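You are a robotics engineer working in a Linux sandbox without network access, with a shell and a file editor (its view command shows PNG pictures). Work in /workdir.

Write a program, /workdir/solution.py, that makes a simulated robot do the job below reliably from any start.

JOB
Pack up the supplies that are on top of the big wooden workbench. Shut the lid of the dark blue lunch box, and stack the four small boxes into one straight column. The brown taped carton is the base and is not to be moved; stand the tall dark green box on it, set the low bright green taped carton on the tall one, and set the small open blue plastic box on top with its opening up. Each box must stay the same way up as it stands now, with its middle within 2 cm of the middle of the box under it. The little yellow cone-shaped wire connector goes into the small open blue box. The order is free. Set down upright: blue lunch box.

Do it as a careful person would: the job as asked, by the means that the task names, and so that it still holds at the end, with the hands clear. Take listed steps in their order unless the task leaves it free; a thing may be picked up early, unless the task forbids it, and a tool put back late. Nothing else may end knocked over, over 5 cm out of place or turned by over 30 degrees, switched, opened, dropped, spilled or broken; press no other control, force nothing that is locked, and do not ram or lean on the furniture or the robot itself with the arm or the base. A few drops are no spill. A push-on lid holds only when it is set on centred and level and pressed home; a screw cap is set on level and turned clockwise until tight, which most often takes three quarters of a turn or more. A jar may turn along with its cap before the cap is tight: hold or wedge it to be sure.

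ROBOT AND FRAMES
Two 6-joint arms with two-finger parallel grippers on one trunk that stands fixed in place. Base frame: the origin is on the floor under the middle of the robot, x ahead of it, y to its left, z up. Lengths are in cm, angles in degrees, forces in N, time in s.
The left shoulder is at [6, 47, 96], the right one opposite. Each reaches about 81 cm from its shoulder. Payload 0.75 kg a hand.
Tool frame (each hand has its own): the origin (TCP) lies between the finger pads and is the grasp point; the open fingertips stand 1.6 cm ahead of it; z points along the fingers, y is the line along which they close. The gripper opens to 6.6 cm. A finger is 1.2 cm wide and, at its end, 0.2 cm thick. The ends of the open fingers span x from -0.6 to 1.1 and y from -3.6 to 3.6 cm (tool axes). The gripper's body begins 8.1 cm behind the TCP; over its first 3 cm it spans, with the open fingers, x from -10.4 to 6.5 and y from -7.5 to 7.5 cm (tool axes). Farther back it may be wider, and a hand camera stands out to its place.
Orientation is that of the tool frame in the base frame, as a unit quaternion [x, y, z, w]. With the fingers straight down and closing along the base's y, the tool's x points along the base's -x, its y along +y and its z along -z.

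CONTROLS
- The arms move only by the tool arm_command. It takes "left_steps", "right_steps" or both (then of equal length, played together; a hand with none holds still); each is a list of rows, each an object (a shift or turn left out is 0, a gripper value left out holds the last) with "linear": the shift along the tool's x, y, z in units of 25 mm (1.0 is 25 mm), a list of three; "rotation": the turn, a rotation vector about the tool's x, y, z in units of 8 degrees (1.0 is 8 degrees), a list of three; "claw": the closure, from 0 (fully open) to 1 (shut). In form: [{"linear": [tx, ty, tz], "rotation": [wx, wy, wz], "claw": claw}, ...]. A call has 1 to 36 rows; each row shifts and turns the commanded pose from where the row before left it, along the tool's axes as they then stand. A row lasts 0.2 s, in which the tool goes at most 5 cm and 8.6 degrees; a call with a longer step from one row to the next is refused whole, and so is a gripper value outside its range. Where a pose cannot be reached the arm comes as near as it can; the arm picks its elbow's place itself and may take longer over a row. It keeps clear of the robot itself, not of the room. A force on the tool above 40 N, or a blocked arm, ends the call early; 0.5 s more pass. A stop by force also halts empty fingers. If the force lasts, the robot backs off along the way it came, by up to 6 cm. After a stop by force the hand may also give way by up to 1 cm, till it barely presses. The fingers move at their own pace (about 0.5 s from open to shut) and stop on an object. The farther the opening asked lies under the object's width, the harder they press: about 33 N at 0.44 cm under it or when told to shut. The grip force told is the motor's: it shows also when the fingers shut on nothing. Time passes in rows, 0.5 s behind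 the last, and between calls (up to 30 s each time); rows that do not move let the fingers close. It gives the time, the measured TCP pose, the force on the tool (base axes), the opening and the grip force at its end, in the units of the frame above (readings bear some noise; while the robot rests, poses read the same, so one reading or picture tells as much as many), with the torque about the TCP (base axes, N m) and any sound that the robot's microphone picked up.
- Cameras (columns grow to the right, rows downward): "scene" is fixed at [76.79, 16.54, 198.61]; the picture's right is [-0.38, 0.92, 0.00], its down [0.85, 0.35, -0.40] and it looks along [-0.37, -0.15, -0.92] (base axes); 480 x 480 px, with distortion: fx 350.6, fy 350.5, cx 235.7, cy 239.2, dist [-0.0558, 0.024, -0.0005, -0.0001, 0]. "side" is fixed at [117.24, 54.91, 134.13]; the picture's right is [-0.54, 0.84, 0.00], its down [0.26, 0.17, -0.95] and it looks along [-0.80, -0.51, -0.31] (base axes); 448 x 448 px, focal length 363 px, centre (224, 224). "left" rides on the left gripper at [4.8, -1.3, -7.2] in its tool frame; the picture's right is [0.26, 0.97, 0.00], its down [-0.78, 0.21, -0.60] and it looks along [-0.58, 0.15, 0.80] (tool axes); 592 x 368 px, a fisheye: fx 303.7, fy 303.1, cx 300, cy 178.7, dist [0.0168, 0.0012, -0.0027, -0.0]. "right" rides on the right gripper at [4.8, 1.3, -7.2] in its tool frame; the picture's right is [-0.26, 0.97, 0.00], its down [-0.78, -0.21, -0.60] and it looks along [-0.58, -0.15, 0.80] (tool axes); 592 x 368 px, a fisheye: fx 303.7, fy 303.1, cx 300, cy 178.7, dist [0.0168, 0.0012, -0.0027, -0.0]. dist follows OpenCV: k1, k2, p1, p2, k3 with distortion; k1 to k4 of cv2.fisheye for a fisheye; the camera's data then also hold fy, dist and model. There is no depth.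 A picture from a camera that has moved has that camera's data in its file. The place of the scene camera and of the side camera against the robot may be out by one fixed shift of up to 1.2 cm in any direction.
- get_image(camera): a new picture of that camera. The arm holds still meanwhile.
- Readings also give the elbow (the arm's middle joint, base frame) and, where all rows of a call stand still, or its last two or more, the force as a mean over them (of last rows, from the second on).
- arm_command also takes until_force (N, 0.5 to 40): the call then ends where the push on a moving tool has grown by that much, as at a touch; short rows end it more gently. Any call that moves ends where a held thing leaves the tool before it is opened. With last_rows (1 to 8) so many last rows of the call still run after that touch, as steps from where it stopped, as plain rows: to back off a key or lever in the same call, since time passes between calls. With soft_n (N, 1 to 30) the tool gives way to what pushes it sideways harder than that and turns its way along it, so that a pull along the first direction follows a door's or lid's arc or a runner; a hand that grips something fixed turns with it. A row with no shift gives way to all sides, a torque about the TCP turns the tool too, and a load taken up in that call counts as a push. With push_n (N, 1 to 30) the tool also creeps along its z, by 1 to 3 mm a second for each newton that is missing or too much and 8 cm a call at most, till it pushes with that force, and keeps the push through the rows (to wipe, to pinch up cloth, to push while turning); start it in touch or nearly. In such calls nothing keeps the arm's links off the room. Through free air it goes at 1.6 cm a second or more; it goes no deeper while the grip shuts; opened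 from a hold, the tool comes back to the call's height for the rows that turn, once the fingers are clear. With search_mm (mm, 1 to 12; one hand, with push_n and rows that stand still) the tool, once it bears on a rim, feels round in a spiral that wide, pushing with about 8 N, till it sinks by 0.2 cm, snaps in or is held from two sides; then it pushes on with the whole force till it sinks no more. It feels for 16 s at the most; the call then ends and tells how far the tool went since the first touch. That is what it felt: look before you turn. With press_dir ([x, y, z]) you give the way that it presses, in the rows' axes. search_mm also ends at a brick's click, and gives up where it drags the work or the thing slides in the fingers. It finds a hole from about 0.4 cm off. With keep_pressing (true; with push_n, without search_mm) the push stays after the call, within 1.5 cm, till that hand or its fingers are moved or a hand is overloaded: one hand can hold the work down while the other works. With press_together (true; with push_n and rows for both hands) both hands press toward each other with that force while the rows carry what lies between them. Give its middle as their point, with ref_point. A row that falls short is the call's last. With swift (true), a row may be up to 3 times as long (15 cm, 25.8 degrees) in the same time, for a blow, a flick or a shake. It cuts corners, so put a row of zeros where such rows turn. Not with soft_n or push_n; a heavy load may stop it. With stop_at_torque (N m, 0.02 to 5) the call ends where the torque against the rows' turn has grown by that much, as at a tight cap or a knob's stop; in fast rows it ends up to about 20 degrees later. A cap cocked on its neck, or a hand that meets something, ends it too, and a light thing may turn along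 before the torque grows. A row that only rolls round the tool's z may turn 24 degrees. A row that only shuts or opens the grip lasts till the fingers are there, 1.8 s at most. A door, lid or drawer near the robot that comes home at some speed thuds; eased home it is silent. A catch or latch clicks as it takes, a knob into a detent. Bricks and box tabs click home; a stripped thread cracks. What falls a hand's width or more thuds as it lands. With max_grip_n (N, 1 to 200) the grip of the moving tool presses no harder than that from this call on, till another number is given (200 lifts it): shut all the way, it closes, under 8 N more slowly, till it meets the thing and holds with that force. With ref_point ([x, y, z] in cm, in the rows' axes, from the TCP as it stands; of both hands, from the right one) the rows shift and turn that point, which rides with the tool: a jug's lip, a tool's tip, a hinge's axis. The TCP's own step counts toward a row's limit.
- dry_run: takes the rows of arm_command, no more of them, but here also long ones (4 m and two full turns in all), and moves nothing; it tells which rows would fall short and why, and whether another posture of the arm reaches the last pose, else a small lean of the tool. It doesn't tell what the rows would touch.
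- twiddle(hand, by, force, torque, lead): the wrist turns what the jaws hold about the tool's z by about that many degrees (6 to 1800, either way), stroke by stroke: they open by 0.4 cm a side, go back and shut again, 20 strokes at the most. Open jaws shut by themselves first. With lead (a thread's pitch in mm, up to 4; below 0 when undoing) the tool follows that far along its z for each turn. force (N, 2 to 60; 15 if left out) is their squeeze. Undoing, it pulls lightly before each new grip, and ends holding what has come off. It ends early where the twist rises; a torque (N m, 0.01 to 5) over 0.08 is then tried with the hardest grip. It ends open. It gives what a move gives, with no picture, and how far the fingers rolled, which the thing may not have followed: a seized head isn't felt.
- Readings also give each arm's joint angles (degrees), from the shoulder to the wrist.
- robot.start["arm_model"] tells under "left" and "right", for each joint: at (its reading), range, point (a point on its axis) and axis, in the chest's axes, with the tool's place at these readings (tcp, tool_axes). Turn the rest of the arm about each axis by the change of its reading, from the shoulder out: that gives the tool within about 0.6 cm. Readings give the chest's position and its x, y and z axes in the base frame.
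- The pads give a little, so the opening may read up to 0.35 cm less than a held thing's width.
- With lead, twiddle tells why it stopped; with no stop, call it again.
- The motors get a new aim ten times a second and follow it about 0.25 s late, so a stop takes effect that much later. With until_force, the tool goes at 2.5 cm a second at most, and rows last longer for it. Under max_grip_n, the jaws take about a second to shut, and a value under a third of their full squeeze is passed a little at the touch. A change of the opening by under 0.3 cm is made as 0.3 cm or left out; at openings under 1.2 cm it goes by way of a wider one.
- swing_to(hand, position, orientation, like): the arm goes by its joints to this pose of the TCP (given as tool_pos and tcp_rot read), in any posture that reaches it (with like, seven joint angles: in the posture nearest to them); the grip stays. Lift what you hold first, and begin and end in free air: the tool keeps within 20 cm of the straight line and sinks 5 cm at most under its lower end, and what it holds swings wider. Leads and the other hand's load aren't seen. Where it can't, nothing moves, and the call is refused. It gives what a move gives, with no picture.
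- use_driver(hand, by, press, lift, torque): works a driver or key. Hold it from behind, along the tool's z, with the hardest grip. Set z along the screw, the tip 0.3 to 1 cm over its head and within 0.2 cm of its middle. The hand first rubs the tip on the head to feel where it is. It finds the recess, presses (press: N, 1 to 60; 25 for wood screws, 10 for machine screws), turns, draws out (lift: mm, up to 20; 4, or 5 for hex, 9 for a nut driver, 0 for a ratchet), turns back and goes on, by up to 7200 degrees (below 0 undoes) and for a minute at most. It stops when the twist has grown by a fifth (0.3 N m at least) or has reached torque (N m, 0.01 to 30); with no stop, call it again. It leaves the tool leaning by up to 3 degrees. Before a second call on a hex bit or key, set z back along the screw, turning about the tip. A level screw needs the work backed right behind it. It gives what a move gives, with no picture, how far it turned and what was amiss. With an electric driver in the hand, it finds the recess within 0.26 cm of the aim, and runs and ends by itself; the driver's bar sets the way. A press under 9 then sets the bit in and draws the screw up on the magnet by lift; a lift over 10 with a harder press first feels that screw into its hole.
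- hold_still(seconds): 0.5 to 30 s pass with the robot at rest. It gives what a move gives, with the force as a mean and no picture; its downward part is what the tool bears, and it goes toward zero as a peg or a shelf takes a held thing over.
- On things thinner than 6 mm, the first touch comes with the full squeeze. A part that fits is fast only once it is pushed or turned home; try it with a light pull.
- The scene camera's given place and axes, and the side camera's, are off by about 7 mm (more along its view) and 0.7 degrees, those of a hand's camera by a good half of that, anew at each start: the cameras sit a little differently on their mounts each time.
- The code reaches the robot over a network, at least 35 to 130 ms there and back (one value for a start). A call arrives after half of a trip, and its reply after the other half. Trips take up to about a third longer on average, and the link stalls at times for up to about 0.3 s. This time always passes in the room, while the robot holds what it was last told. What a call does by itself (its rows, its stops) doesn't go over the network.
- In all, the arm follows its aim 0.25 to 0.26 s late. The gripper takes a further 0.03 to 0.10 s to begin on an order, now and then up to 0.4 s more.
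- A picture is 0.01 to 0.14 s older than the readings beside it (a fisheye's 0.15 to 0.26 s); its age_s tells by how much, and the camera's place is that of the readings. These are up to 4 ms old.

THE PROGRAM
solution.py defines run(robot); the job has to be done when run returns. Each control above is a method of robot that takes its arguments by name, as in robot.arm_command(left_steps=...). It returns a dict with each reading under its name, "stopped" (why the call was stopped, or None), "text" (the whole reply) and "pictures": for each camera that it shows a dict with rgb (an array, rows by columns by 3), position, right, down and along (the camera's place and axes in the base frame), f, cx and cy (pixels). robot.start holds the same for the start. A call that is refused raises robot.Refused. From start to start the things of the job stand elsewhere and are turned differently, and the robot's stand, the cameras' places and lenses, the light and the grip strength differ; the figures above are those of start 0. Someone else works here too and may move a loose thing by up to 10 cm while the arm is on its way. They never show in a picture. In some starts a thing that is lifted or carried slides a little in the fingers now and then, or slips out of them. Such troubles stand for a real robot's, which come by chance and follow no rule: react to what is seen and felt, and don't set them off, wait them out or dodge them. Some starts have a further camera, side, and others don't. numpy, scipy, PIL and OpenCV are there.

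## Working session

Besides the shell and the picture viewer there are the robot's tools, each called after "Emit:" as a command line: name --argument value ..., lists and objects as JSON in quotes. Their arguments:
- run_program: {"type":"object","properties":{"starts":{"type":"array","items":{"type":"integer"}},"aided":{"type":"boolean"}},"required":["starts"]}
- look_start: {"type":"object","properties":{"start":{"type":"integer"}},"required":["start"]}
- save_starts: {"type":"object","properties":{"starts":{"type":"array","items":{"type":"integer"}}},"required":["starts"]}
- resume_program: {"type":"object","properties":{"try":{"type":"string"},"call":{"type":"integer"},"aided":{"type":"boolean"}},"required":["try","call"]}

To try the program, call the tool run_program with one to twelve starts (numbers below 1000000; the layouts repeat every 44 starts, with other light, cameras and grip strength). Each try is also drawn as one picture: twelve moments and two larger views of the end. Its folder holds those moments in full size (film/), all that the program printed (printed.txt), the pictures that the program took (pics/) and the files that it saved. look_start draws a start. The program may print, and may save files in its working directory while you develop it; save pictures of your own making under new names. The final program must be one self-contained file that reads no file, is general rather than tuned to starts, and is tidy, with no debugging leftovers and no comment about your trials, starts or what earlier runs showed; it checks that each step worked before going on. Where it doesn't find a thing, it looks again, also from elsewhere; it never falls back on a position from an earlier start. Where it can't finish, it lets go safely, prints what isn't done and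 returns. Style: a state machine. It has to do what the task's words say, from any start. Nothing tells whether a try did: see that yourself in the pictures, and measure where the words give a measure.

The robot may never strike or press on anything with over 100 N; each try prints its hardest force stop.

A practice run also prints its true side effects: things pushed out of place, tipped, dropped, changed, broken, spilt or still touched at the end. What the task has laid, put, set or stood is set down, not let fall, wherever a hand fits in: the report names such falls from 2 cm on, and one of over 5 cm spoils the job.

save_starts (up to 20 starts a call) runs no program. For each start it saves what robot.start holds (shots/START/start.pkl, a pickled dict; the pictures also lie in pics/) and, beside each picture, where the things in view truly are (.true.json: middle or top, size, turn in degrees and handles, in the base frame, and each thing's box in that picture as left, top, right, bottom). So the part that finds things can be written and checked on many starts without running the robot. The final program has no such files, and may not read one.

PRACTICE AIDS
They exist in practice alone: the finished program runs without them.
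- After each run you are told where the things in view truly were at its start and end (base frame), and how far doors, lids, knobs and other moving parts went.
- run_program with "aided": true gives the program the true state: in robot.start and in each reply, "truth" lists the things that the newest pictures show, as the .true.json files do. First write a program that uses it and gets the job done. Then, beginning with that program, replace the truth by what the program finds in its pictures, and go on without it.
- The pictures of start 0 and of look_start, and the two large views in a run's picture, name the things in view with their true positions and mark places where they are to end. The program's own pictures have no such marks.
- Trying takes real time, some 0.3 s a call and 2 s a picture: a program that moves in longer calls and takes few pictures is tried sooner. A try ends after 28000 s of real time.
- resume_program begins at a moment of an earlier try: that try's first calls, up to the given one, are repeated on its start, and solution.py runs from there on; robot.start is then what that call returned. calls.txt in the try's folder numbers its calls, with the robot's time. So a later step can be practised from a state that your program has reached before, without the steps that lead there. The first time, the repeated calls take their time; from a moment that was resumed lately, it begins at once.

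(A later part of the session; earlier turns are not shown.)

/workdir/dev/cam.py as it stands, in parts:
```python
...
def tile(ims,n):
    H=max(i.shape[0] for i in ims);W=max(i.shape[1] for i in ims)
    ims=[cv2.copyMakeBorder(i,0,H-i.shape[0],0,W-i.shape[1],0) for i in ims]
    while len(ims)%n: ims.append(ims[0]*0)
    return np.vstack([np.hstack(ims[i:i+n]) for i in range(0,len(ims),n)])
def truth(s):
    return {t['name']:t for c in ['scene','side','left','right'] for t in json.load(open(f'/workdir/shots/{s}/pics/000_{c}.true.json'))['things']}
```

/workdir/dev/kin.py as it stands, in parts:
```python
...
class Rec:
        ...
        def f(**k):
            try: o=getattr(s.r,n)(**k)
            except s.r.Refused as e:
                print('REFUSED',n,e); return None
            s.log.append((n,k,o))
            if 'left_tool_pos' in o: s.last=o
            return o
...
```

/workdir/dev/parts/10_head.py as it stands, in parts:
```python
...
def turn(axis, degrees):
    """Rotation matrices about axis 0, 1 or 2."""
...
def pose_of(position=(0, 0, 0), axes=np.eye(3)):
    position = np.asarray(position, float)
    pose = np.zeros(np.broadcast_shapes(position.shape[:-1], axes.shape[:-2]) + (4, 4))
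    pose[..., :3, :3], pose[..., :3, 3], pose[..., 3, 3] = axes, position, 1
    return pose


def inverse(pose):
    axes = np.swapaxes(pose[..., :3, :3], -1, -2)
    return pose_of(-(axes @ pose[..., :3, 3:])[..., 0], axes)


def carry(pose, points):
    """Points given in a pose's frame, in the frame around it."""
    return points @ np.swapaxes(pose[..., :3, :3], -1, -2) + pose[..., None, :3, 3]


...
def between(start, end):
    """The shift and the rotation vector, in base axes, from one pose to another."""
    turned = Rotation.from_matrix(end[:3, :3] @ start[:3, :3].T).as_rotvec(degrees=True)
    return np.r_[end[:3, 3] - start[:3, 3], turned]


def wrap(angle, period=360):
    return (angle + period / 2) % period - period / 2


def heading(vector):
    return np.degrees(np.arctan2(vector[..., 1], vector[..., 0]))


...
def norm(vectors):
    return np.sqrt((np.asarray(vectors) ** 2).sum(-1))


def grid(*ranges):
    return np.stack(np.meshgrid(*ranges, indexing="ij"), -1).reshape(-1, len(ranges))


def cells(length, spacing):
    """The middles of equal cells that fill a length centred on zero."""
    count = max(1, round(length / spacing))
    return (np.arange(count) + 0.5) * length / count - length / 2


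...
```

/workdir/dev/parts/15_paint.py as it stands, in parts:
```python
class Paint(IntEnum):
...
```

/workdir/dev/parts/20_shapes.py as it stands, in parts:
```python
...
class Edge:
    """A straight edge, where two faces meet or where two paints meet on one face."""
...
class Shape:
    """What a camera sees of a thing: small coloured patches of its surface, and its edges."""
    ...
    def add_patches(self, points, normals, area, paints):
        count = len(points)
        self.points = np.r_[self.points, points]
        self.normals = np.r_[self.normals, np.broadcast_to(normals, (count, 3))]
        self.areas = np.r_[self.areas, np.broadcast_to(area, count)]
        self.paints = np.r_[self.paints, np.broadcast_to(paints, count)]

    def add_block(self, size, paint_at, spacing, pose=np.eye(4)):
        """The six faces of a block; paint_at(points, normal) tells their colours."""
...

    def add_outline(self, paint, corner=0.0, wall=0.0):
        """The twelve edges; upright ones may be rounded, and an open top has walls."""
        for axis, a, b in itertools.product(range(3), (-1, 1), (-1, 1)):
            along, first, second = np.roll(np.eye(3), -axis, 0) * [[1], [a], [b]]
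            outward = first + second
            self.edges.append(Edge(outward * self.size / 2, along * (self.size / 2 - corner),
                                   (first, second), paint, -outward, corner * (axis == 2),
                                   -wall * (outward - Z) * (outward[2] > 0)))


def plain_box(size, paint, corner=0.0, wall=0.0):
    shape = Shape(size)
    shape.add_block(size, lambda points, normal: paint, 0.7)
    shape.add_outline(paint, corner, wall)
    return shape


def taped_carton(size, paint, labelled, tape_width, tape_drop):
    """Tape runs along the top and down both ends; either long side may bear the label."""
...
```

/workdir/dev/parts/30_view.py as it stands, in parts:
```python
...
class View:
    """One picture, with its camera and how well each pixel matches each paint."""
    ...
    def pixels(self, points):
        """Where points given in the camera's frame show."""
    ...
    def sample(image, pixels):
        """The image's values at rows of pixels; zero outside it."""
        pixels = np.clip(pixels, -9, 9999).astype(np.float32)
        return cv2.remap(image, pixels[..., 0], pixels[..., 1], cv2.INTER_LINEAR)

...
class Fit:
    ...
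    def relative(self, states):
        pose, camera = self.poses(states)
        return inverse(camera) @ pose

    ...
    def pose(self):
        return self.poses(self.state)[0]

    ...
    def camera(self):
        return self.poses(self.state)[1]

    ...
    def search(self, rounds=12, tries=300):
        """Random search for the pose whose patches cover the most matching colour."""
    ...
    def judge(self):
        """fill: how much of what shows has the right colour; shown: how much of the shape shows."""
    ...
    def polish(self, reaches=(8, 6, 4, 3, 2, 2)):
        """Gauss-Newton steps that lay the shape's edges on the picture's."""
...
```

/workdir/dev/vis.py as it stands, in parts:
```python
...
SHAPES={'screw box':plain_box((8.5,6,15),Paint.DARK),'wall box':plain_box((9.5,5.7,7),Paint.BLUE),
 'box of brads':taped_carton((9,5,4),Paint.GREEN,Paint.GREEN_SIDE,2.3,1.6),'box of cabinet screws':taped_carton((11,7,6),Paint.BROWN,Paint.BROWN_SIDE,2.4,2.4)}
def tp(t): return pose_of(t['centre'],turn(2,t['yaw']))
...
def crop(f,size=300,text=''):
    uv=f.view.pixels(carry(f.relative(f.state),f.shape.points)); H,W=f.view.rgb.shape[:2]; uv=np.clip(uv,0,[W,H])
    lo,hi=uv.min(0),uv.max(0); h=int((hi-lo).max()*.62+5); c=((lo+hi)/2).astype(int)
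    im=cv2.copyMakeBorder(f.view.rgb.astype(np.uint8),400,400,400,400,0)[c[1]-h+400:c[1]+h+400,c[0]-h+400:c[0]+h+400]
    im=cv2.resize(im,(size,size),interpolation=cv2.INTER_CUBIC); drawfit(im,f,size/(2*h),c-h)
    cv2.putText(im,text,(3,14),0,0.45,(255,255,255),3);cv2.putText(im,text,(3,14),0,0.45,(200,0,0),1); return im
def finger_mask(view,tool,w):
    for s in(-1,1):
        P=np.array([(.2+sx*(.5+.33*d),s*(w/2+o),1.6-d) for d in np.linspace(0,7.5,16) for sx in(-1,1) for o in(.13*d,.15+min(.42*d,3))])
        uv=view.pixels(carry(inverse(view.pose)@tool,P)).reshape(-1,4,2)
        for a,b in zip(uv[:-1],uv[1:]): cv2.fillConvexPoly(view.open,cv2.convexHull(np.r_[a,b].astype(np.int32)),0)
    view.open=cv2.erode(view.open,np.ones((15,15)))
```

View /workdir/dev/a.png

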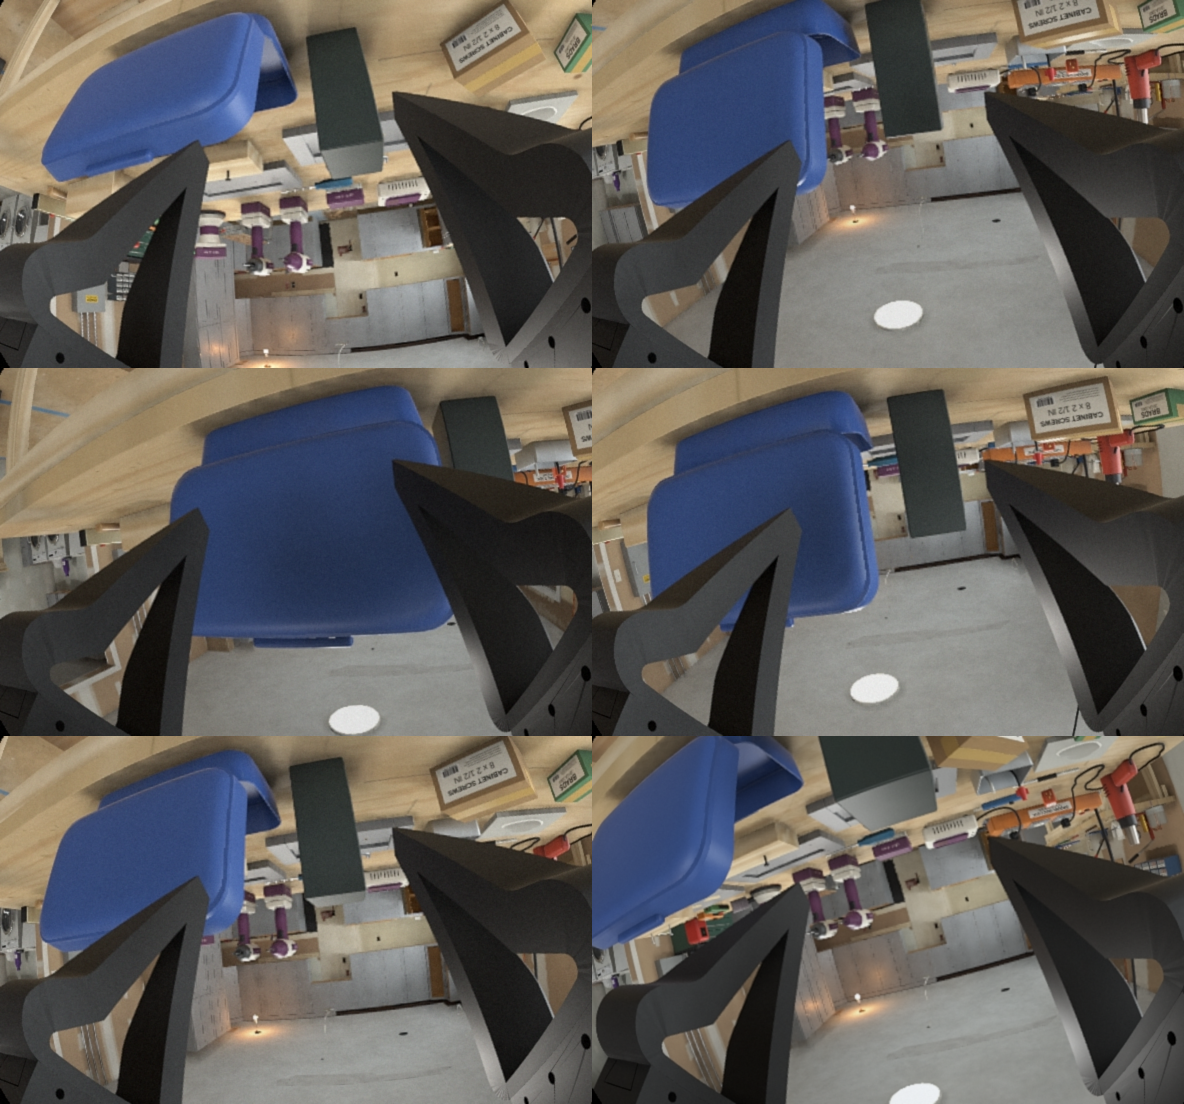

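View /workdir/dev/b.png

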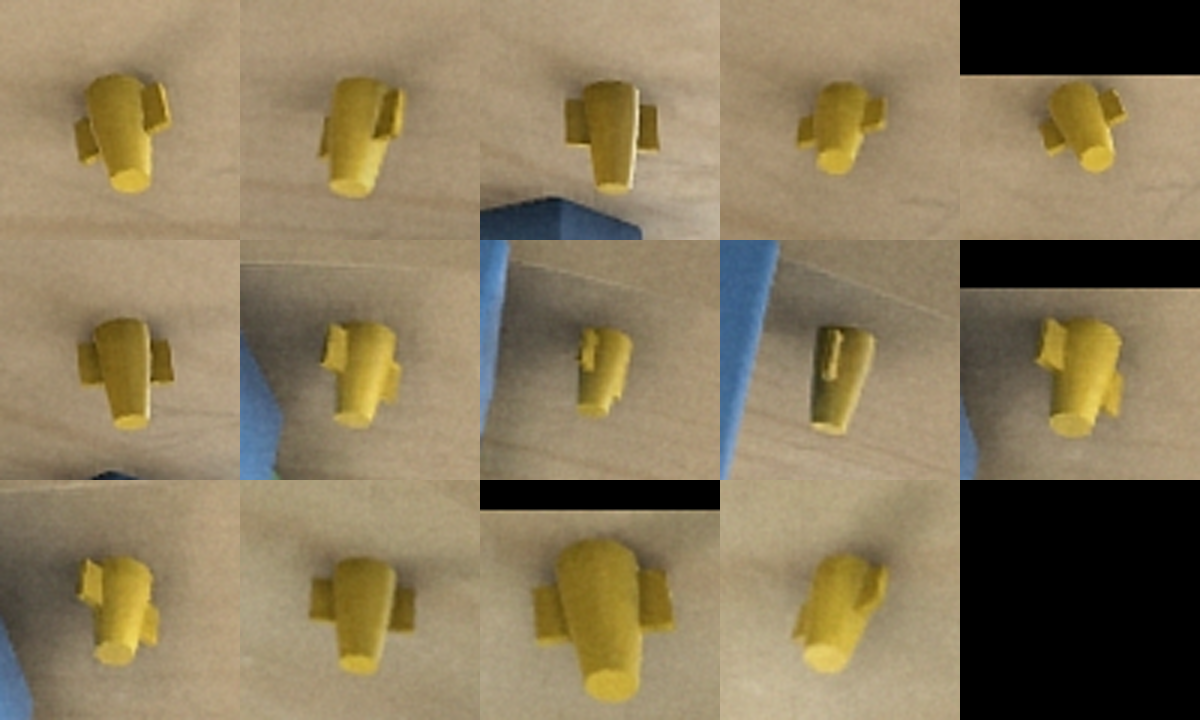

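```bash
cd /workdir/dev; cat > b2.py <<'E'
from vis import *
SH={'L':np.array([6,47,96.]),'R':np.array([6,-47,96.])}
def need(c,yaw,z,pitches,off):
    out={}
    for h in SH:
        best=(99,0)
        for y in yaw:
            for p in pitches:
                a=turn(2,y)@np.array([1,0,0.]); d=turn(2,y)@turn(1,p)@np.array([1,0,0.])
                w=np.r_[c[:2],z]-a*off-20*d; best=min(best,(round(float(norm(w-SH[h])),1),p))
        out[h]=best
    return out
for s in range(44):
    T=truth(s); c=lambda n:np.array(T[n]['centre']); f=lambda o:' '.join('%s%4.1f/%2d'%(h,*v) for h,v in o.items())
    b=c('box of cabinet screws')
    print('%2d'%s,'base',b[:2].round().astype(int),'top',f(need(b,range(-60,61,5),120,[20],0)),'| tall',c('screw box')[:2].round().astype(int),f(need(c('screw box'),[0],101,range(10,91,10),0)),'| brads',c('box of brads')[:2].round().astype(int),f(need(c('box of brads'),[0],92.5,range(30,91,10),0)),'| wall',c('wall box')[:2].round().astype(int),f(need(c('wall box'),[0],95,range(20,91,10),0)))
E
python3 b2.py
```

```text
 0 base [65 -7] top L68.4/20 R60.9/20 | tall [ 49 -19] L70.1/10 R37.7/10 | brads [66 13] L55.4/30 R73.9/30 | wall [61 44] L36.5/20 R97.8/20
 1 base [51  2] top L54.5/20 R56.7/20 | tall [64 -8] L67.7/10 R55.5/10 | brads [50 22] L37.5/30 R74.2/30 | wall [55 29] L35.8/20 R82.3/20
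 2 base [50  2] top L53.7/20 R56.5/20 | tall [ 64 -23] L80.2/10 R46.0/10 | brads [61 16] L49.2/30 R74.3/30 | wall [65 40] L41.2/20 R95.6/20
 3 base [58 -2] top L60.9/20 R59.0/20 | tall [ 65 -18] L76.1/10 R49.6/10 | brads [66 17] L52.5/30 R76.9/30 | wall [57 31] L36.9/20 R84.3/20
 4 base [ 52 -12] top L63.8/20 R49.8/20 | tall [ 64 -10] L69.3/10 R53.7/10 | brads [61  8] L54.8/30 R66.5/30 | wall [67 35] L44.2/20 R92.0/20
 5 base [57  8] top L55.2/20 R64.3/20 | tall [58 -4] L60.9/10 R55.1/10 | brads [69 10] L59.6/30 R73.3/30 | wall [67 43] L42.5/20 R99.0/ 0
 6 base [ 62 -14] top L71.0/20 R55.3/20 | tall [ 48 -27] L77.6/10 R31.5/10 | brads [60 -2] L60.9/30 R58.4/30 | wall [58 30] L37.6/20 R83.9/20
 7 base [59 -2] top L61.8/20 R59.8/20 | tall [ 62 -21] L77.5/10 R45.7/10 | brads [48 15] L41.1/30 R67.3/30 | wall [59 40] L35.6/20 R93.4/20
 8 base [50 -4] top L57.7/20 R53.1/20 | tall [ 53 -19] L71.8/10 R40.4/10 | brads [55 12] L47.4/30 R67.8/30 | wall [66 45] L41.2/20 R99.0/ 0
 9 base [62  1] top L62.1/20 R62.9/20 | tall [52 -8] L61.5/10 R47.9/10 | brads [50 14] L42.9/30 R66.5/30 | wall [67 36] L43.6/20 R93.6/20
10 base [62  2] top L61.5/20 R63.7/20 | tall [ 63 -18] L75.2/10 R47.7/10 | brads [63 19] L48.8/30 R77.0/30 | wall [69 46] L44.7/20 R99.0/ 0
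11 base [58 10] top L54.6/20 R65.9/20 | tall [ 55 -10] L64.7/10 R48.1/10 | brads [64 23] L47.6/30 R81.4/30 | wall [58 53] L34.2/20 R99.0/ 0
12 base [62  1] top L61.7/20 R62.6/20 | tall [ 72 -14] L76.5/10 R57.3/10 | brads [53 16] L43.7/30 R69.8/30 | wall [64 38] L40.5/20 R94.1/20
13 base [59  4] top L58.3/20 R62.7/20 | tall [56 -6] L62.1/10 R51.5/10 | brads [59 14] L49.0/30 R71.5/30 | wall [60 33] L38.1/20 R87.6/20
14 base [62 -2] top L63.8/20 R61.7/20 | tall [49 -2] L55.2/10 R51.2/10 | brads [48 12] L43.1/30 R64.9/30 | wall [55 34] L33.5/20 R86.8/20
15 base [62 -9] top L67.6/20 R57.4/20 | tall [ 62 -21] L77.7/10 R45.0/10 | brads [56  5] L53.6/30 R62.2/30 | wall [48 34] L27.7/20 R84.1/20
16 base [66 -6] top L68.2/20 R62.3/20 | tall [ 55 -26] L79.5/10 R37.2/10 | brads [61  4] L57.4/30 R63.5/30 | wall [55 36] L32.9/20 R89.1/20
17 base [ 64 -11] top L70.7/20 R58.6/20 | tall [ 51 -13] L65.4/10 R43.4/10 | brads [57 20] L43.9/30 R75.2/30 | wall [60 36] L37.5/20 R90.3/20
18 base [58  7] top L56.5/20 R64.3/20 | tall [49  2] L51.6/10 R54.9/10 | brads [61 25] L44.4/30 R81.4/30 | wall [48 26] L32.3/20 R76.8/20
19 base [65 -8] top L69.5/20 R60.4/20 | tall [ 59 -32] L85.7/10 R37.7/10 | brads [50  7] L48.6/30 R60.4/30 | wall [64 24] L45.5/20 R81.5/20
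20 base [54  3] top L55.6/20 R59.0/20 | tall [61 -9] L66.5/10 R52.9/10 | brads [62 14] L51.4/30 R72.8/30 | wall [60 38] L36.8/20 R92.5/20
21 base [ 62 -10] top L68.5/20 R57.0/20 | tall [ 66 -22] L80.6/10 R47.7/10 | brads [54  0] L56.0/30 R56.7/30 | wall [52 22] L37.9/20 R74.3/20
22 base [64 -4] top L66.0/20 R61.5/20 | tall [ 70 -16] L77.1/10 R54.7/10 | brads [54 12] L46.6/30 R67.2/30 | wall [63 41] L39.6/20 R96.0/20
23 base [66 -8] top L69.8/20 R61.4/20 | tall [ 57 -25] L79.1/10 R38.8/10 | brads [53  6] L51.2/30 R61.1/30 | wall [62 14] L50.6/20 R71.4/20
24 base [49  6] top L51.3/20 R58.4/20 | tall [49 -6] L58.0/10 R48.3/10 | brads [53 17] L42.8/30 R70.9/30 | wall [51 42] L26.9/20 R92.9/20
25 base [54  7] top L53.4/20 R61.2/20 | tall [63 -7] L66.3/10 R54.9/10 | brads [53 21] L39.8/30 R74.8/30 | wall [49 54] L25.9/20 R99.0/ 0
26 base [62 -1] top L62.7/20 R62.0/20 | tall [ 65 -13] L72.0/10 R52.6/10 | brads [60 12] L51.2/30 R69.4/30 | wall [57 28] L37.9/20 R81.9/20
27 base [50 -2] top L56.3/20 R53.9/20 | tall [ 49 -13] L64.8/10 R42.5/10 | brads [55 17] L44.5/30 R71.4/30 | wall [53 41] L29.4/20 R92.9/20
28 base [52  0] top L56.1/20 R55.8/20 | tall [ 51 -17] L69.3/10 R40.2/10 | brads [57 10] L50.2/30 R66.6/30 | wall [55 36] L32.5/20 R88.6/20
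29 base [54 14] top L50.4/20 R66.4/20 | tall [60 -3] L60.9/10 R56.7/10 | brads [59 24] L42.5/30 R79.9/30 | wall [51 44] L26.6/20 R95.0/20
30 base [64  5] top L61.0/20 R66.2/20 | tall [62 -9] L67.1/10 R53.2/10 | brads [60 28] L41.7/30 R84.2/30 | wall [50 48] L25.7/20 R98.4/20
31 base [58 -5] top L63.3/20 R57.3/20 | tall [ 54 -23] L76.4/10 R38.3/10 | brads [63 13] L52.4/30 R72.0/30 | wall [58 40] L34.1/20 R92.7/20
32 base [56 -9] top L64.2/20 R53.9/20 | tall [ 65 -24] L81.4/10 R46.1/10 | brads [49 21] L37.4/30 R72.7/30 | wall [58 33] L36.5/20 R86.5/20
33 base [59 -3] top L62.1/20 R58.7/20 | tall [ 63 -20] L77.2/10 R47.1/10 | brads [60 19] L47.1/30 R75.7/30 | wall [56 34] L34.0/20 R87.0/20
34 base [66  6] top L62.4/20 R68.5/20 | tall [54 -9] L63.4/10 R48.6/10 | brads [58 21] L43.3/30 R76.7/30 | wall [59 38] L36.2/20 R92.0/20
35 base [62 -6] top L65.6/20 R58.9/20 | tall [ 67 -20] L79.5/10 R50.0/10 | brads [48  3] L51.0/30 R56.4/30 | wall [66 30] L44.9/20 R87.7/20
36 base [58  1] top L59.1/20 R60.0/20 | tall [ 62 -10] L67.8/10 R52.2/10 | brads [60 10] L52.8/30 R68.2/30 | wall [61 38] L38.2/20 R92.5/20
37 base [66 -7] top L69.8/20 R61.8/20 | tall [ 66 -20] L79.0/10 R49.5/10 | brads [56  8] L51.7/30 R64.5/30 | wall [68 37] L45.2/20 R95.0/20
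38 base [59 10] top L55.2/20 R66.9/20 | tall [57  0] L57.4/10 R57.0/10 | brads [58 25] L41.6/30 R80.2/30 | wall [64 34] L41.9/20 R90.4/20
39 base [55 -7] top L62.5/20 R53.8/20 | tall [ 66 -23] L81.5/10 R47.9/10 | brads [66  9] L57.9/30 R70.5/30 | wall [50 30] L30.7/20 R80.9/20
40 base [ 67 -15] top L74.6/20 R59.0/20 | tall [ 69 -25] L84.5/10 R49.3/10 | brads [63 11] L53.5/30 R70.5/30 | wall [56 28] L37.0/20 R81.0/20
41 base [57 16] top L51.2/20 R69.0/20 | tall [ 69 -11] L72.6/10 R57.2/10 | brads [68 18] L53.4/30 R78.8/30 | wall [58 32] L36.2/20 R86.2/20
42 base [65 14] top L58.2/20 R72.9/20 | tall [57 -4] L60.9/10 R53.7/10 | brads [50 18] L40.0/30 R70.0/30 | wall [52 35] L30.4/20 R86.8/20
43 base [50 -5] top L58.1/20 R52.1/20 | tall [63 -5] L64.1/10 R56.8/10 | brads [59 14] L48.7/30 R71.1/30 | wall [57 34] L35.6/20 R87.5/20
```

```bash
cd /workdir/dev; python3 - <<'E'
s=open('parts/20_shapes.py').read()
s=s.replace('''    def add_outline(self''','''    def add_prism(self, ring, height, paint, spacing, pose, taper=1.0):
        """A solid on a convex ring of floor points; its top is the ring shrunk to `taper`."""
        low, high = carry(pose, ring), carry(pose, ring * taper + Z * height)
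        axis, foot, head = pose[:3, 2], low.mean(0), high.mean(0)
        sides = np.cross(np.roll(low, -1, 0) - low, high - low)
        normals = sides / norm(sides)[:, None]
        for i, j in zip(range(-1, len(ring) - 1), range(len(ring))):
            length = norm(low[j] - low[i])
            for near, far, normal in (((low[i], low[j]), (high[i], high[j]), normals[i]),
                                      ((low[i], low[j]), (foot, foot), -axis),
                                      ((high[i], high[j]), (head, head), axis)):
                depth = norm(np.cross(far[0] - near[0], near[1] - near[0])) / norm(near[1] - near[0])
                u, v = grid(cells(1, spacing / length) + 0.5, cells(1, spacing / depth) + 0.5).T[..., None]
                points = (1 - v) * (near[0] + u * (near[1] - near[0])) + v * (far[0] + u * (far[1] - far[0]))
                widths = (1 - v[:, 0]) * norm(near[1] - near[0]) + v[:, 0] * norm(far[1] - far[0])
                self.add_patches(points, normal, widths * depth / len(points), paint)
            for a, b, other, radius in ((low[i], low[j], -axis, 0), (high[i], high[j], axis, 0),
                                        (low[j], high[j], normals[j], 1e-6)):
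                self.edges.append(Edge((a + b) / 2, (b - a) / 2, (normals[i], other), paint,
                                       -normals[i] - other, radius))

    def add_outline(self''')
s+='''
def rounded(length, width, radius, steps):
    """The ring of floor points of a rectangle with round corners, anticlockwise."""
    return np.array([turn(2, 90 * corner + angle) @ X * radius
                     + np.sign(turn(2, 90 * corner + 45) @ X) * [length / 2 - radius, width / 2 - radius, 0]
                     for corner in range(4) for angle in cells(90, 90 / steps) + 45])


def winged_cone():
    shape = Shape((2.4, 1.5, 2.4))
    shape.add_prism(rounded(1.5, 1.5, 0.75, 3), 2.4, Paint.YELLOW, 0.2, pose_of(-1.2 * Z), 0.55)
    for side in (-1, 1):
        shape.add_block((0.52, 0.2, 1.0), lambda points, normal: Paint.YELLOW, 0.2,
                        pose_of((side * 0.94, 0, -0.45)))
    return shape


LUNCH_BOX_SIZE = np.array([13.8, 21.0, 4.3])
LID_THICKNESS = 2.7
HINGE = np.array([-7.1, 0.0, 2.25])


def lid_pose(angle):
    """The lid's frame in the lunch box's: its origin is the middle of the lid's underside."""
    return pose_of(HINGE, turn(1, -angle)) @ pose_of(-HINGE * X)


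def lunch_box(angle):
    shape = Shape(LUNCH_BOX_SIZE)
    ring = rounded(*LUNCH_BOX_SIZE[:2], 2.2, 2)
    shape.add_prism(ring, LUNCH_BOX_SIZE[2], Paint.NAVY, 1.2, pose_of(-LUNCH_BOX_SIZE * Z / 2))
    shape.add_prism(ring, LID_THICKNESS, Paint.NAVY, 1.2, lid_pose(angle), 0.94)
    return shape

'''
open('parts/20_shapes.py','w').write(s)
s=open('vis.py').read()
a=s.index('SHAPES=');b=s.index('def tp')
s=s[:a]+'''SHAPES={'screw box':plain_box((8.5,6,15),Paint.DARK,.2),'wall box':plain_box((9.5,5.7,7),Paint.BLUE,.25,.27),
 'box of brads':taped_carton((9,5,4),Paint.GREEN,Paint.GREEN_SIDE,2.45,1.83),'box of cabinet screws':taped_carton((11,7,6),Paint.BROWN,Paint.BROWN_SIDE,2.42,2.75)}
'''+s[b:]
open('vis.py','w').write(s)
E
cat > b3.py <<'E'
from vis import *
ims=[]
for run,s in(('007_start10',10),('007_start18',18),('004_start0',0)):
    log=pickle.load(open(f'/workdir/runs/{run}/log.pkl','rb')); T=truth(s); pv=T['lunch box lid']['pivot']
    for n,k,o in log:
        if 'left_tool_pos' in o: last=o
        if n=='get_image' and k['camera'] in('left','right'):
            h=k['camera']; v=View(o['pictures'][h]); tool=pose_of(*pose(last,h)); finger_mask(v,tool,last[h+'_gripper_width'])
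            for name,sh,g,d in(('lunch',lunch_box(105),pose_of((pv[0]+7.1,pv[1],92.15)),np.zeros(6)),('conn',winged_cone(),tp(T['wire connector']),[.5,.5,0,0,0,0])):
                bl=[(tp(T[m]),SHAPES[m].size+.6) for m in SHAPES]
                f=Fit(v,sh,g,d,[.8,.8,.8,3.5,3.5,3.5],tool[:3,3],bl).judge()
                if f.shown<.55 or norm(f.relative(f.state)[:3,3])>(38 if name=='lunch' else 27): continue
                t=time.time(); f.search().polish((8,6,4,3,2,2) if name=='lunch' else (3,2,2)); t=time.time()-t
                e=between(tool,f.camera@inverse(v.pose)@tool)
                print(len(ims),s,h,name,'d%2.0f fill %.2f shown %.2f out %.2f'%(norm(f.relative(f.state)[:3,3]),f.fill,f.shown,f.outline),e.round(1),round(t,2))
                ims.append(crop(f,300,'%d %.2f %.2f'%(len(ims),f.fill,f.outline)))
cv2.imwrite('/workdir/dev/a.png',tile(ims[:24],6)[...,::-1])
E
python3 b3.py
```

```text
0 10 left conn d21 fill 0.99 shown 1.00 out 0.88 [ 0.4 -0.  -0.1  1.3 -0.5 -1. ] 0.17
1 10 left conn d20 fill 0.99 shown 1.00 out 0.92 [ 0.2 -0.5  0.3  1.1 -0.8 -1. ] 0.17
2 10 left conn d24 fill 0.85 shown 1.00 out 0.86 [ 0.2 -0.8  0.4  1.2  0.1 -2.2] 0.15
3 10 left conn d24 fill 0.99 shown 1.00 out 0.84 [ 0.6 -0.1  0.2  1.8 -1.6 -0.5] 0.16
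4 10 left conn d26 fill 0.99 shown 1.00 out 1.00 [ 0.5  0.4  0.   1.4 -2.  -0.8] 0.17
5 10 left conn d24 fill 0.95 shown 1.00 out 1.00 [ 0.1 -0.5  0.7 -0.  -2.7 -1.5] 0.17
6 10 right lunch d31 fill 0.97 shown 0.81 out 0.32 [ 1.6 -0.4  1.3 -1.   2.7  5.5] 0.32
7 10 right lunch d35 fill 0.99 shown 0.75 out 0.52 [ 0.  -0.5  1.3 -1.6  0.7  3.1] 0.32
8 18 left conn d23 fill 0.97 shown 1.00 out 0.88 [-0.4  0.2  0.6  0.4  0.5  0.9] 0.15
9 18 left conn d27 fill 0.96 shown 1.00 out 0.93 [-0.4 -0.1  0.8 -0.8 -1.2 -0.5] 0.16
10 18 left conn d23 fill 0.82 shown 1.00 out 0.79 [-1.2 -0.5  0.8 -1.1 -1.3  0.1] 0.15
11 18 left conn d20 fill 0.98 shown 1.00 out 0.90 [-0.2  0.   0.6  0.2  1.4  0.4] 0.16
12 18 left conn d22 fill 0.99 shown 1.00 out 0.86 [-0.2  0.3  0.6  1.2  1.4  1.1] 0.16
13 0 left conn d22 fill 0.98 shown 1.00 out 0.98 [ 0.2  1.2 -0.7 -1.4  1.5  2.7] 0.17
14 0 left conn d17 fill 1.00 shown 1.00 out 0.95 [-0.1  0.7 -1.1 -0.8  2.5  0.8] 0.16
15 0 left conn d20 fill 0.97 shown 1.00 out 0.88 [ 0.1  0.2 -0.7 -1.4  3.7  0.9] 0.16
```

View /workdir/dev/a.png

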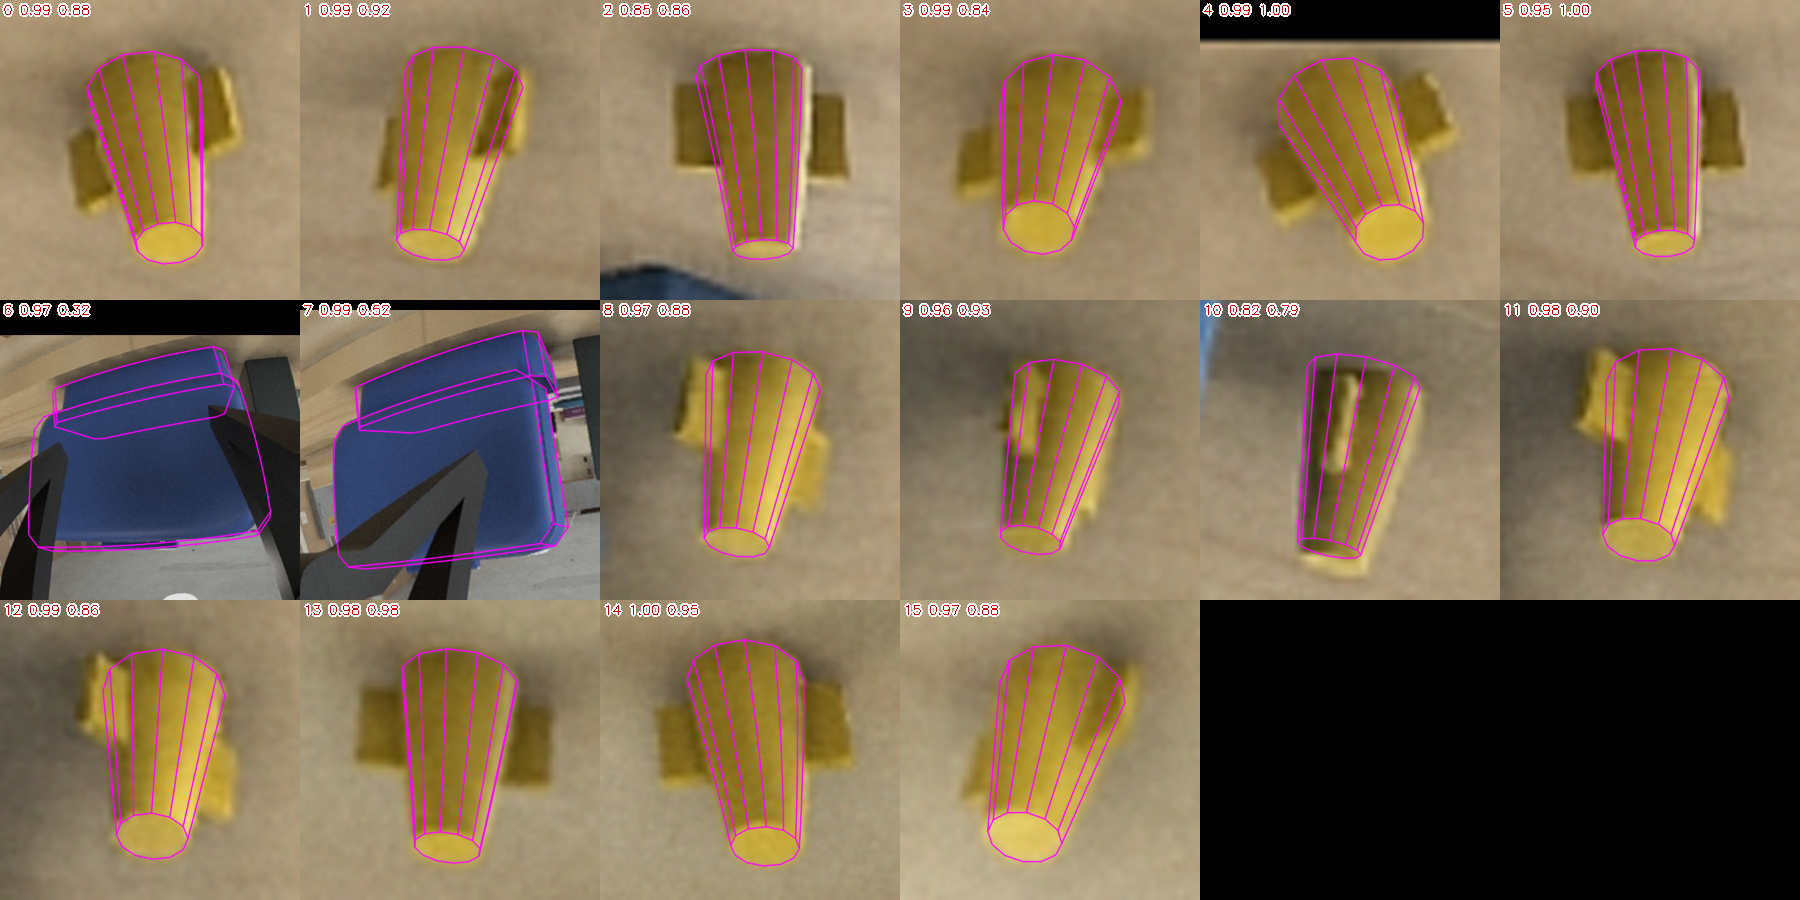

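```bash
cd /workdir/dev; cat > b4.py <<'E'
from vis import *
def candidates(view, shape, paints, count):
    (x0,x1),(y0,y1)=WORK_AREA
    places = grid(np.arange(x0,x1,0.5), np.arange(y0,y1,0.5), [BENCH + shape.size[2] * 0.7])
    points = carry(inverse(view.pose), places)
    blur = shape.size[:2].mean() * view.focal[0] / points[:, 2].mean() / 4
    match = view.matches[paints].max(0) * view.open
    blobs = cv2.GaussianBlur(match, (0, 0), blur) - cv2.GaussianBlur(match, (0, 0), 2.5 * blur)
    scores = view.sample(blobs, view.pixels(points).reshape(-1, 4, 2)).ravel()
    for _ in range(count):
        if scores.max()<0.03: return
        best = places[scores.argmax()]
        yield best,scores.max()
        scores[norm(places - best) < shape.size[:2].mean()*.7 + 1] = 0
S=dict(SHAPES); S['wire connector']=winged_cone(); S['lunch box']=lunch_box(105)
P={'screw box':[Paint.DARK],'wall box':[Paint.BLUE],'box of brads':[Paint.GREEN],'box of cabinet screws':[Paint.BROWN,Paint.TAPE],'wire connector':[Paint.YELLOW],'lunch box':[Paint.NAVY]}
res={n:[] for n in S}; ims=[]
for s in range(int(sys.argv[1]),int(sys.argv[2])):
    st=pickle.load(open(f'/workdir/shots/{s}/start.pkl','rb')); v=View(st['pictures']['scene']); T=truth(s); pv=T['lunch box lid']['pivot']
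    T['lunch box']={'centre':[pv[0]+7.1,pv[1],92.15],'yaw':0}; E={}
    for n,sh in S.items():
        fits=[]
        for c,sc in candidates(v,sh,P[n],3):
            d={'wire connector':[.4,.4,0,0,0,0],'lunch box':[2,2,0,0,0,10]}.get(n,[1,1,0,0,0,45])
            f=Fit(v,sh,pose_of(np.r_[c[:2],90+sh.size[2]/2]),d).search(8,150).polish((3,2,2)); f.sc=sc; fits.append(f)
        for k,f in enumerate(fits):
            e=f.pose[:2,3]-T[n]['centre'][:2]; ok=norm(e)<4.5
            res[n].append((s,k,ok,f.sc,f.fill,f.outline,*e,wrap(heading(f.pose[:3,0])-T[n]['yaw'],180)))
        if not any(r[2] for r in res[n] if r[0]==s): print('MISSED',s,n)
pickle.dump(res,open(f'/tmp/res{sys.argv[1]}.pkl','wb'))
E
cat > b5.py <<'E'
import pickle,numpy as np
np.set_printoptions(linewidth=200,suppress=True)
R=[pickle.load(open(f'/tmp/res{k}.pkl','rb')) for k in(0,30)]; R={n:np.array(R[0][n]+R[1][n],float) for n in R[0]}
first=lambda a,s:a[(a[:,0]==s)&(a[:,2]==1)][:1]
com={s:np.median(np.concatenate([first(a,s) for a in R.values()])[:,6:8],0) for s in range(60)}
print('common',np.abs(list(com.values())).max(0),np.std(list(com.values()),0))
for n,a in R.items():
    g=np.concatenate([first(a,s) for s in range(60)]); b=a[a[:,2]==0]; e=g[:,6:8]-[com[s] for s in g[:,0]]
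    print(n,len(g),'rank',np.bincount(g[:,1].astype(int)),'good sc/fill/out min,p10',np.percentile(g[:,3:6],[0,10],axis=0).round(2).T.tolist(),'bad max',b[:,3:6].max(0).round(2) if len(b) else '','prod',np.sort(g[:,4]*g[:,5])[:4].round(2),np.sort(b[:,4]*b[:,5])[-4:].round(2))
    print('    err mean',e.mean(0).round(2),'max',np.sort(np.hypot(*e.T))[-5:].round(2),'yaw',np.sort(np.abs(g[:,8]))[-5:].round(0))
E
time (python3 b4.py 0 30 & python3 b4.py 30 60; wait); python3 b5.py
```

```text
MISSED 26 screw box
MISSED 26 wall box
MISSED 26 box of brads
MISSED 26 box of cabinet screws
MISSED 26 wire connector
common [4.15519053 1.90019772] [1.2237994  0.93317183]
screw box 59 rank [59] good sc/fill/out min,p10 [[0.51, 0.53], [0.55, 0.62], [0.1, 0.39]] bad max [0.56 0.82 0.65] prod [0.06 0.07 0.11 0.11] [0.34 0.36 0.37 0.53]
    err mean [-0.04  0.01] max [0.52 0.56 0.59 0.64 0.66] yaw [20. 56. 59. 60. 64.]
wall box 59 rank [59] good sc/fill/out min,p10 [[0.48, 0.51], [0.81, 0.84], [0.65, 0.73]] bad max [0.55 0.9  0.96] prod [0.58 0.59 0.6  0.6 ] [0.3  0.33 0.47 0.86]
    err mean [0.01 0.07] max [0.58 0.66 0.67 0.77 1.02] yaw [4. 4. 4. 4. 5.]
box of brads 59 rank [59] good sc/fill/out min,p10 [[0.18, 0.19], [0.56, 0.62], [0.67, 0.69]] bad max [0.19 0.72 0.8 ] prod [0.38 0.39 0.39 0.41] [0.34 0.54 0.54 0.54]
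    err mean [-0.    0.01] max [0.24 0.24 0.25 0.26 0.41] yaw [1. 1. 1. 1. 2.]
box of cabinet screws 59 rank [59] good sc/fill/out min,p10 [[0.36, 0.38], [0.63, 0.71], [0.67, 0.76]] bad max [0.42 0.81 1.  ] prod [0.45 0.47 0.5  0.53] [0.29 0.29 0.35 0.81]
    err mean [ 0.02 -0.05] max [0.24 0.25 0.28 0.32 2.53] yaw [1. 1. 1. 1. 2.]
wire connector 59 rank [59] good sc/fill/out min,p10 [[0.25, 0.35], [0.31, 0.46], [0.5, 0.76]] bad max [0.43 0.69 1.  ] prod [0.29 0.31 0.37 0.38] [0.01 0.01 0.02 0.69]
    err mean [0.   0.01] max [0.32 0.32 0.33 0.33 0.51] yaw [85. 86. 86. 87. 87.]
lunch box 60 rank [60] good sc/fill/out min,p10 [[0.43, 0.48], [0.92, 0.95], [0.69, 0.74]] bad max [0.35 1.   0.49] prod [0.64 0.64 0.66 0.7 ] [0.45 0.45 0.48 0.49]
    err mean [-0.   -0.08] max [0.84 0.95 0.96 1.11 1.21] yaw [1. 1. 1. 1. 1.]
real	0m54.994s
user	1m46.374s
sys	0m2.467s
```

```bash
cd /workdir/dev; cat > b6.py <<'E'
from vis import *
R=[pickle.load(open(f'/tmp/res{k}.pkl','rb')) for k in(0,30)]; R={n:np.array(R[0][n]+R[1][n],float) for n in R[0]}
a=R['screw box']; a=a[a[:,1]==0]; bad=a[np.argsort(a[:,4]*a[:,5])][:12]; print(bad[:,[0,4,5,8]].round(2))
ims=[]
for s in list(bad[:,0].astype(int))+[0,1,2,3]:
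    st=pickle.load(open(f'/workdir/shots/{s}/start.pkl','rb')); v=View(st['pictures']['scene']); T=truth(s)
    uv=v.pixels(carry(inverse(v.pose),np.array([T['screw box']['centre']])))[0].astype(int); sl=np.s_[uv[1]-35:uv[1]+35,uv[0]-35:uv[0]+35]
    up=lambda i:cv2.resize(i,(210,210),interpolation=cv2.INTER_NEAREST)
    ims+=[up(v.rgb[sl].astype(np.uint8)),up(np.repeat((v.matches[Paint.DARK][sl]*255).astype(np.uint8)[...,None],3,2))]
cv2.imwrite('a.png',tile(ims,8)[...,::-1])
E
python3 b6.py
```

```text
[[ 58.     0.57   0.1  -56.37]
 [  6.     0.55   0.12 -59.52]
 [ 59.     0.59   0.18 -20.15]
 [ 53.     0.55   0.2  -59.26]
 [ 52.     0.6    0.19 -64.02]
 [ 43.     0.61   0.21 -13.63]
 [  9.     0.67   0.44   0.1 ]
 [ 42.     0.67   0.45  -0.11]
 [ 13.     0.71   0.46   1.34]
 [ 49.     0.66   0.51   0.07]
 [  8.     0.71   0.55  -0.54]
 [ 31.     0.71   0.55  -0.17]]
```

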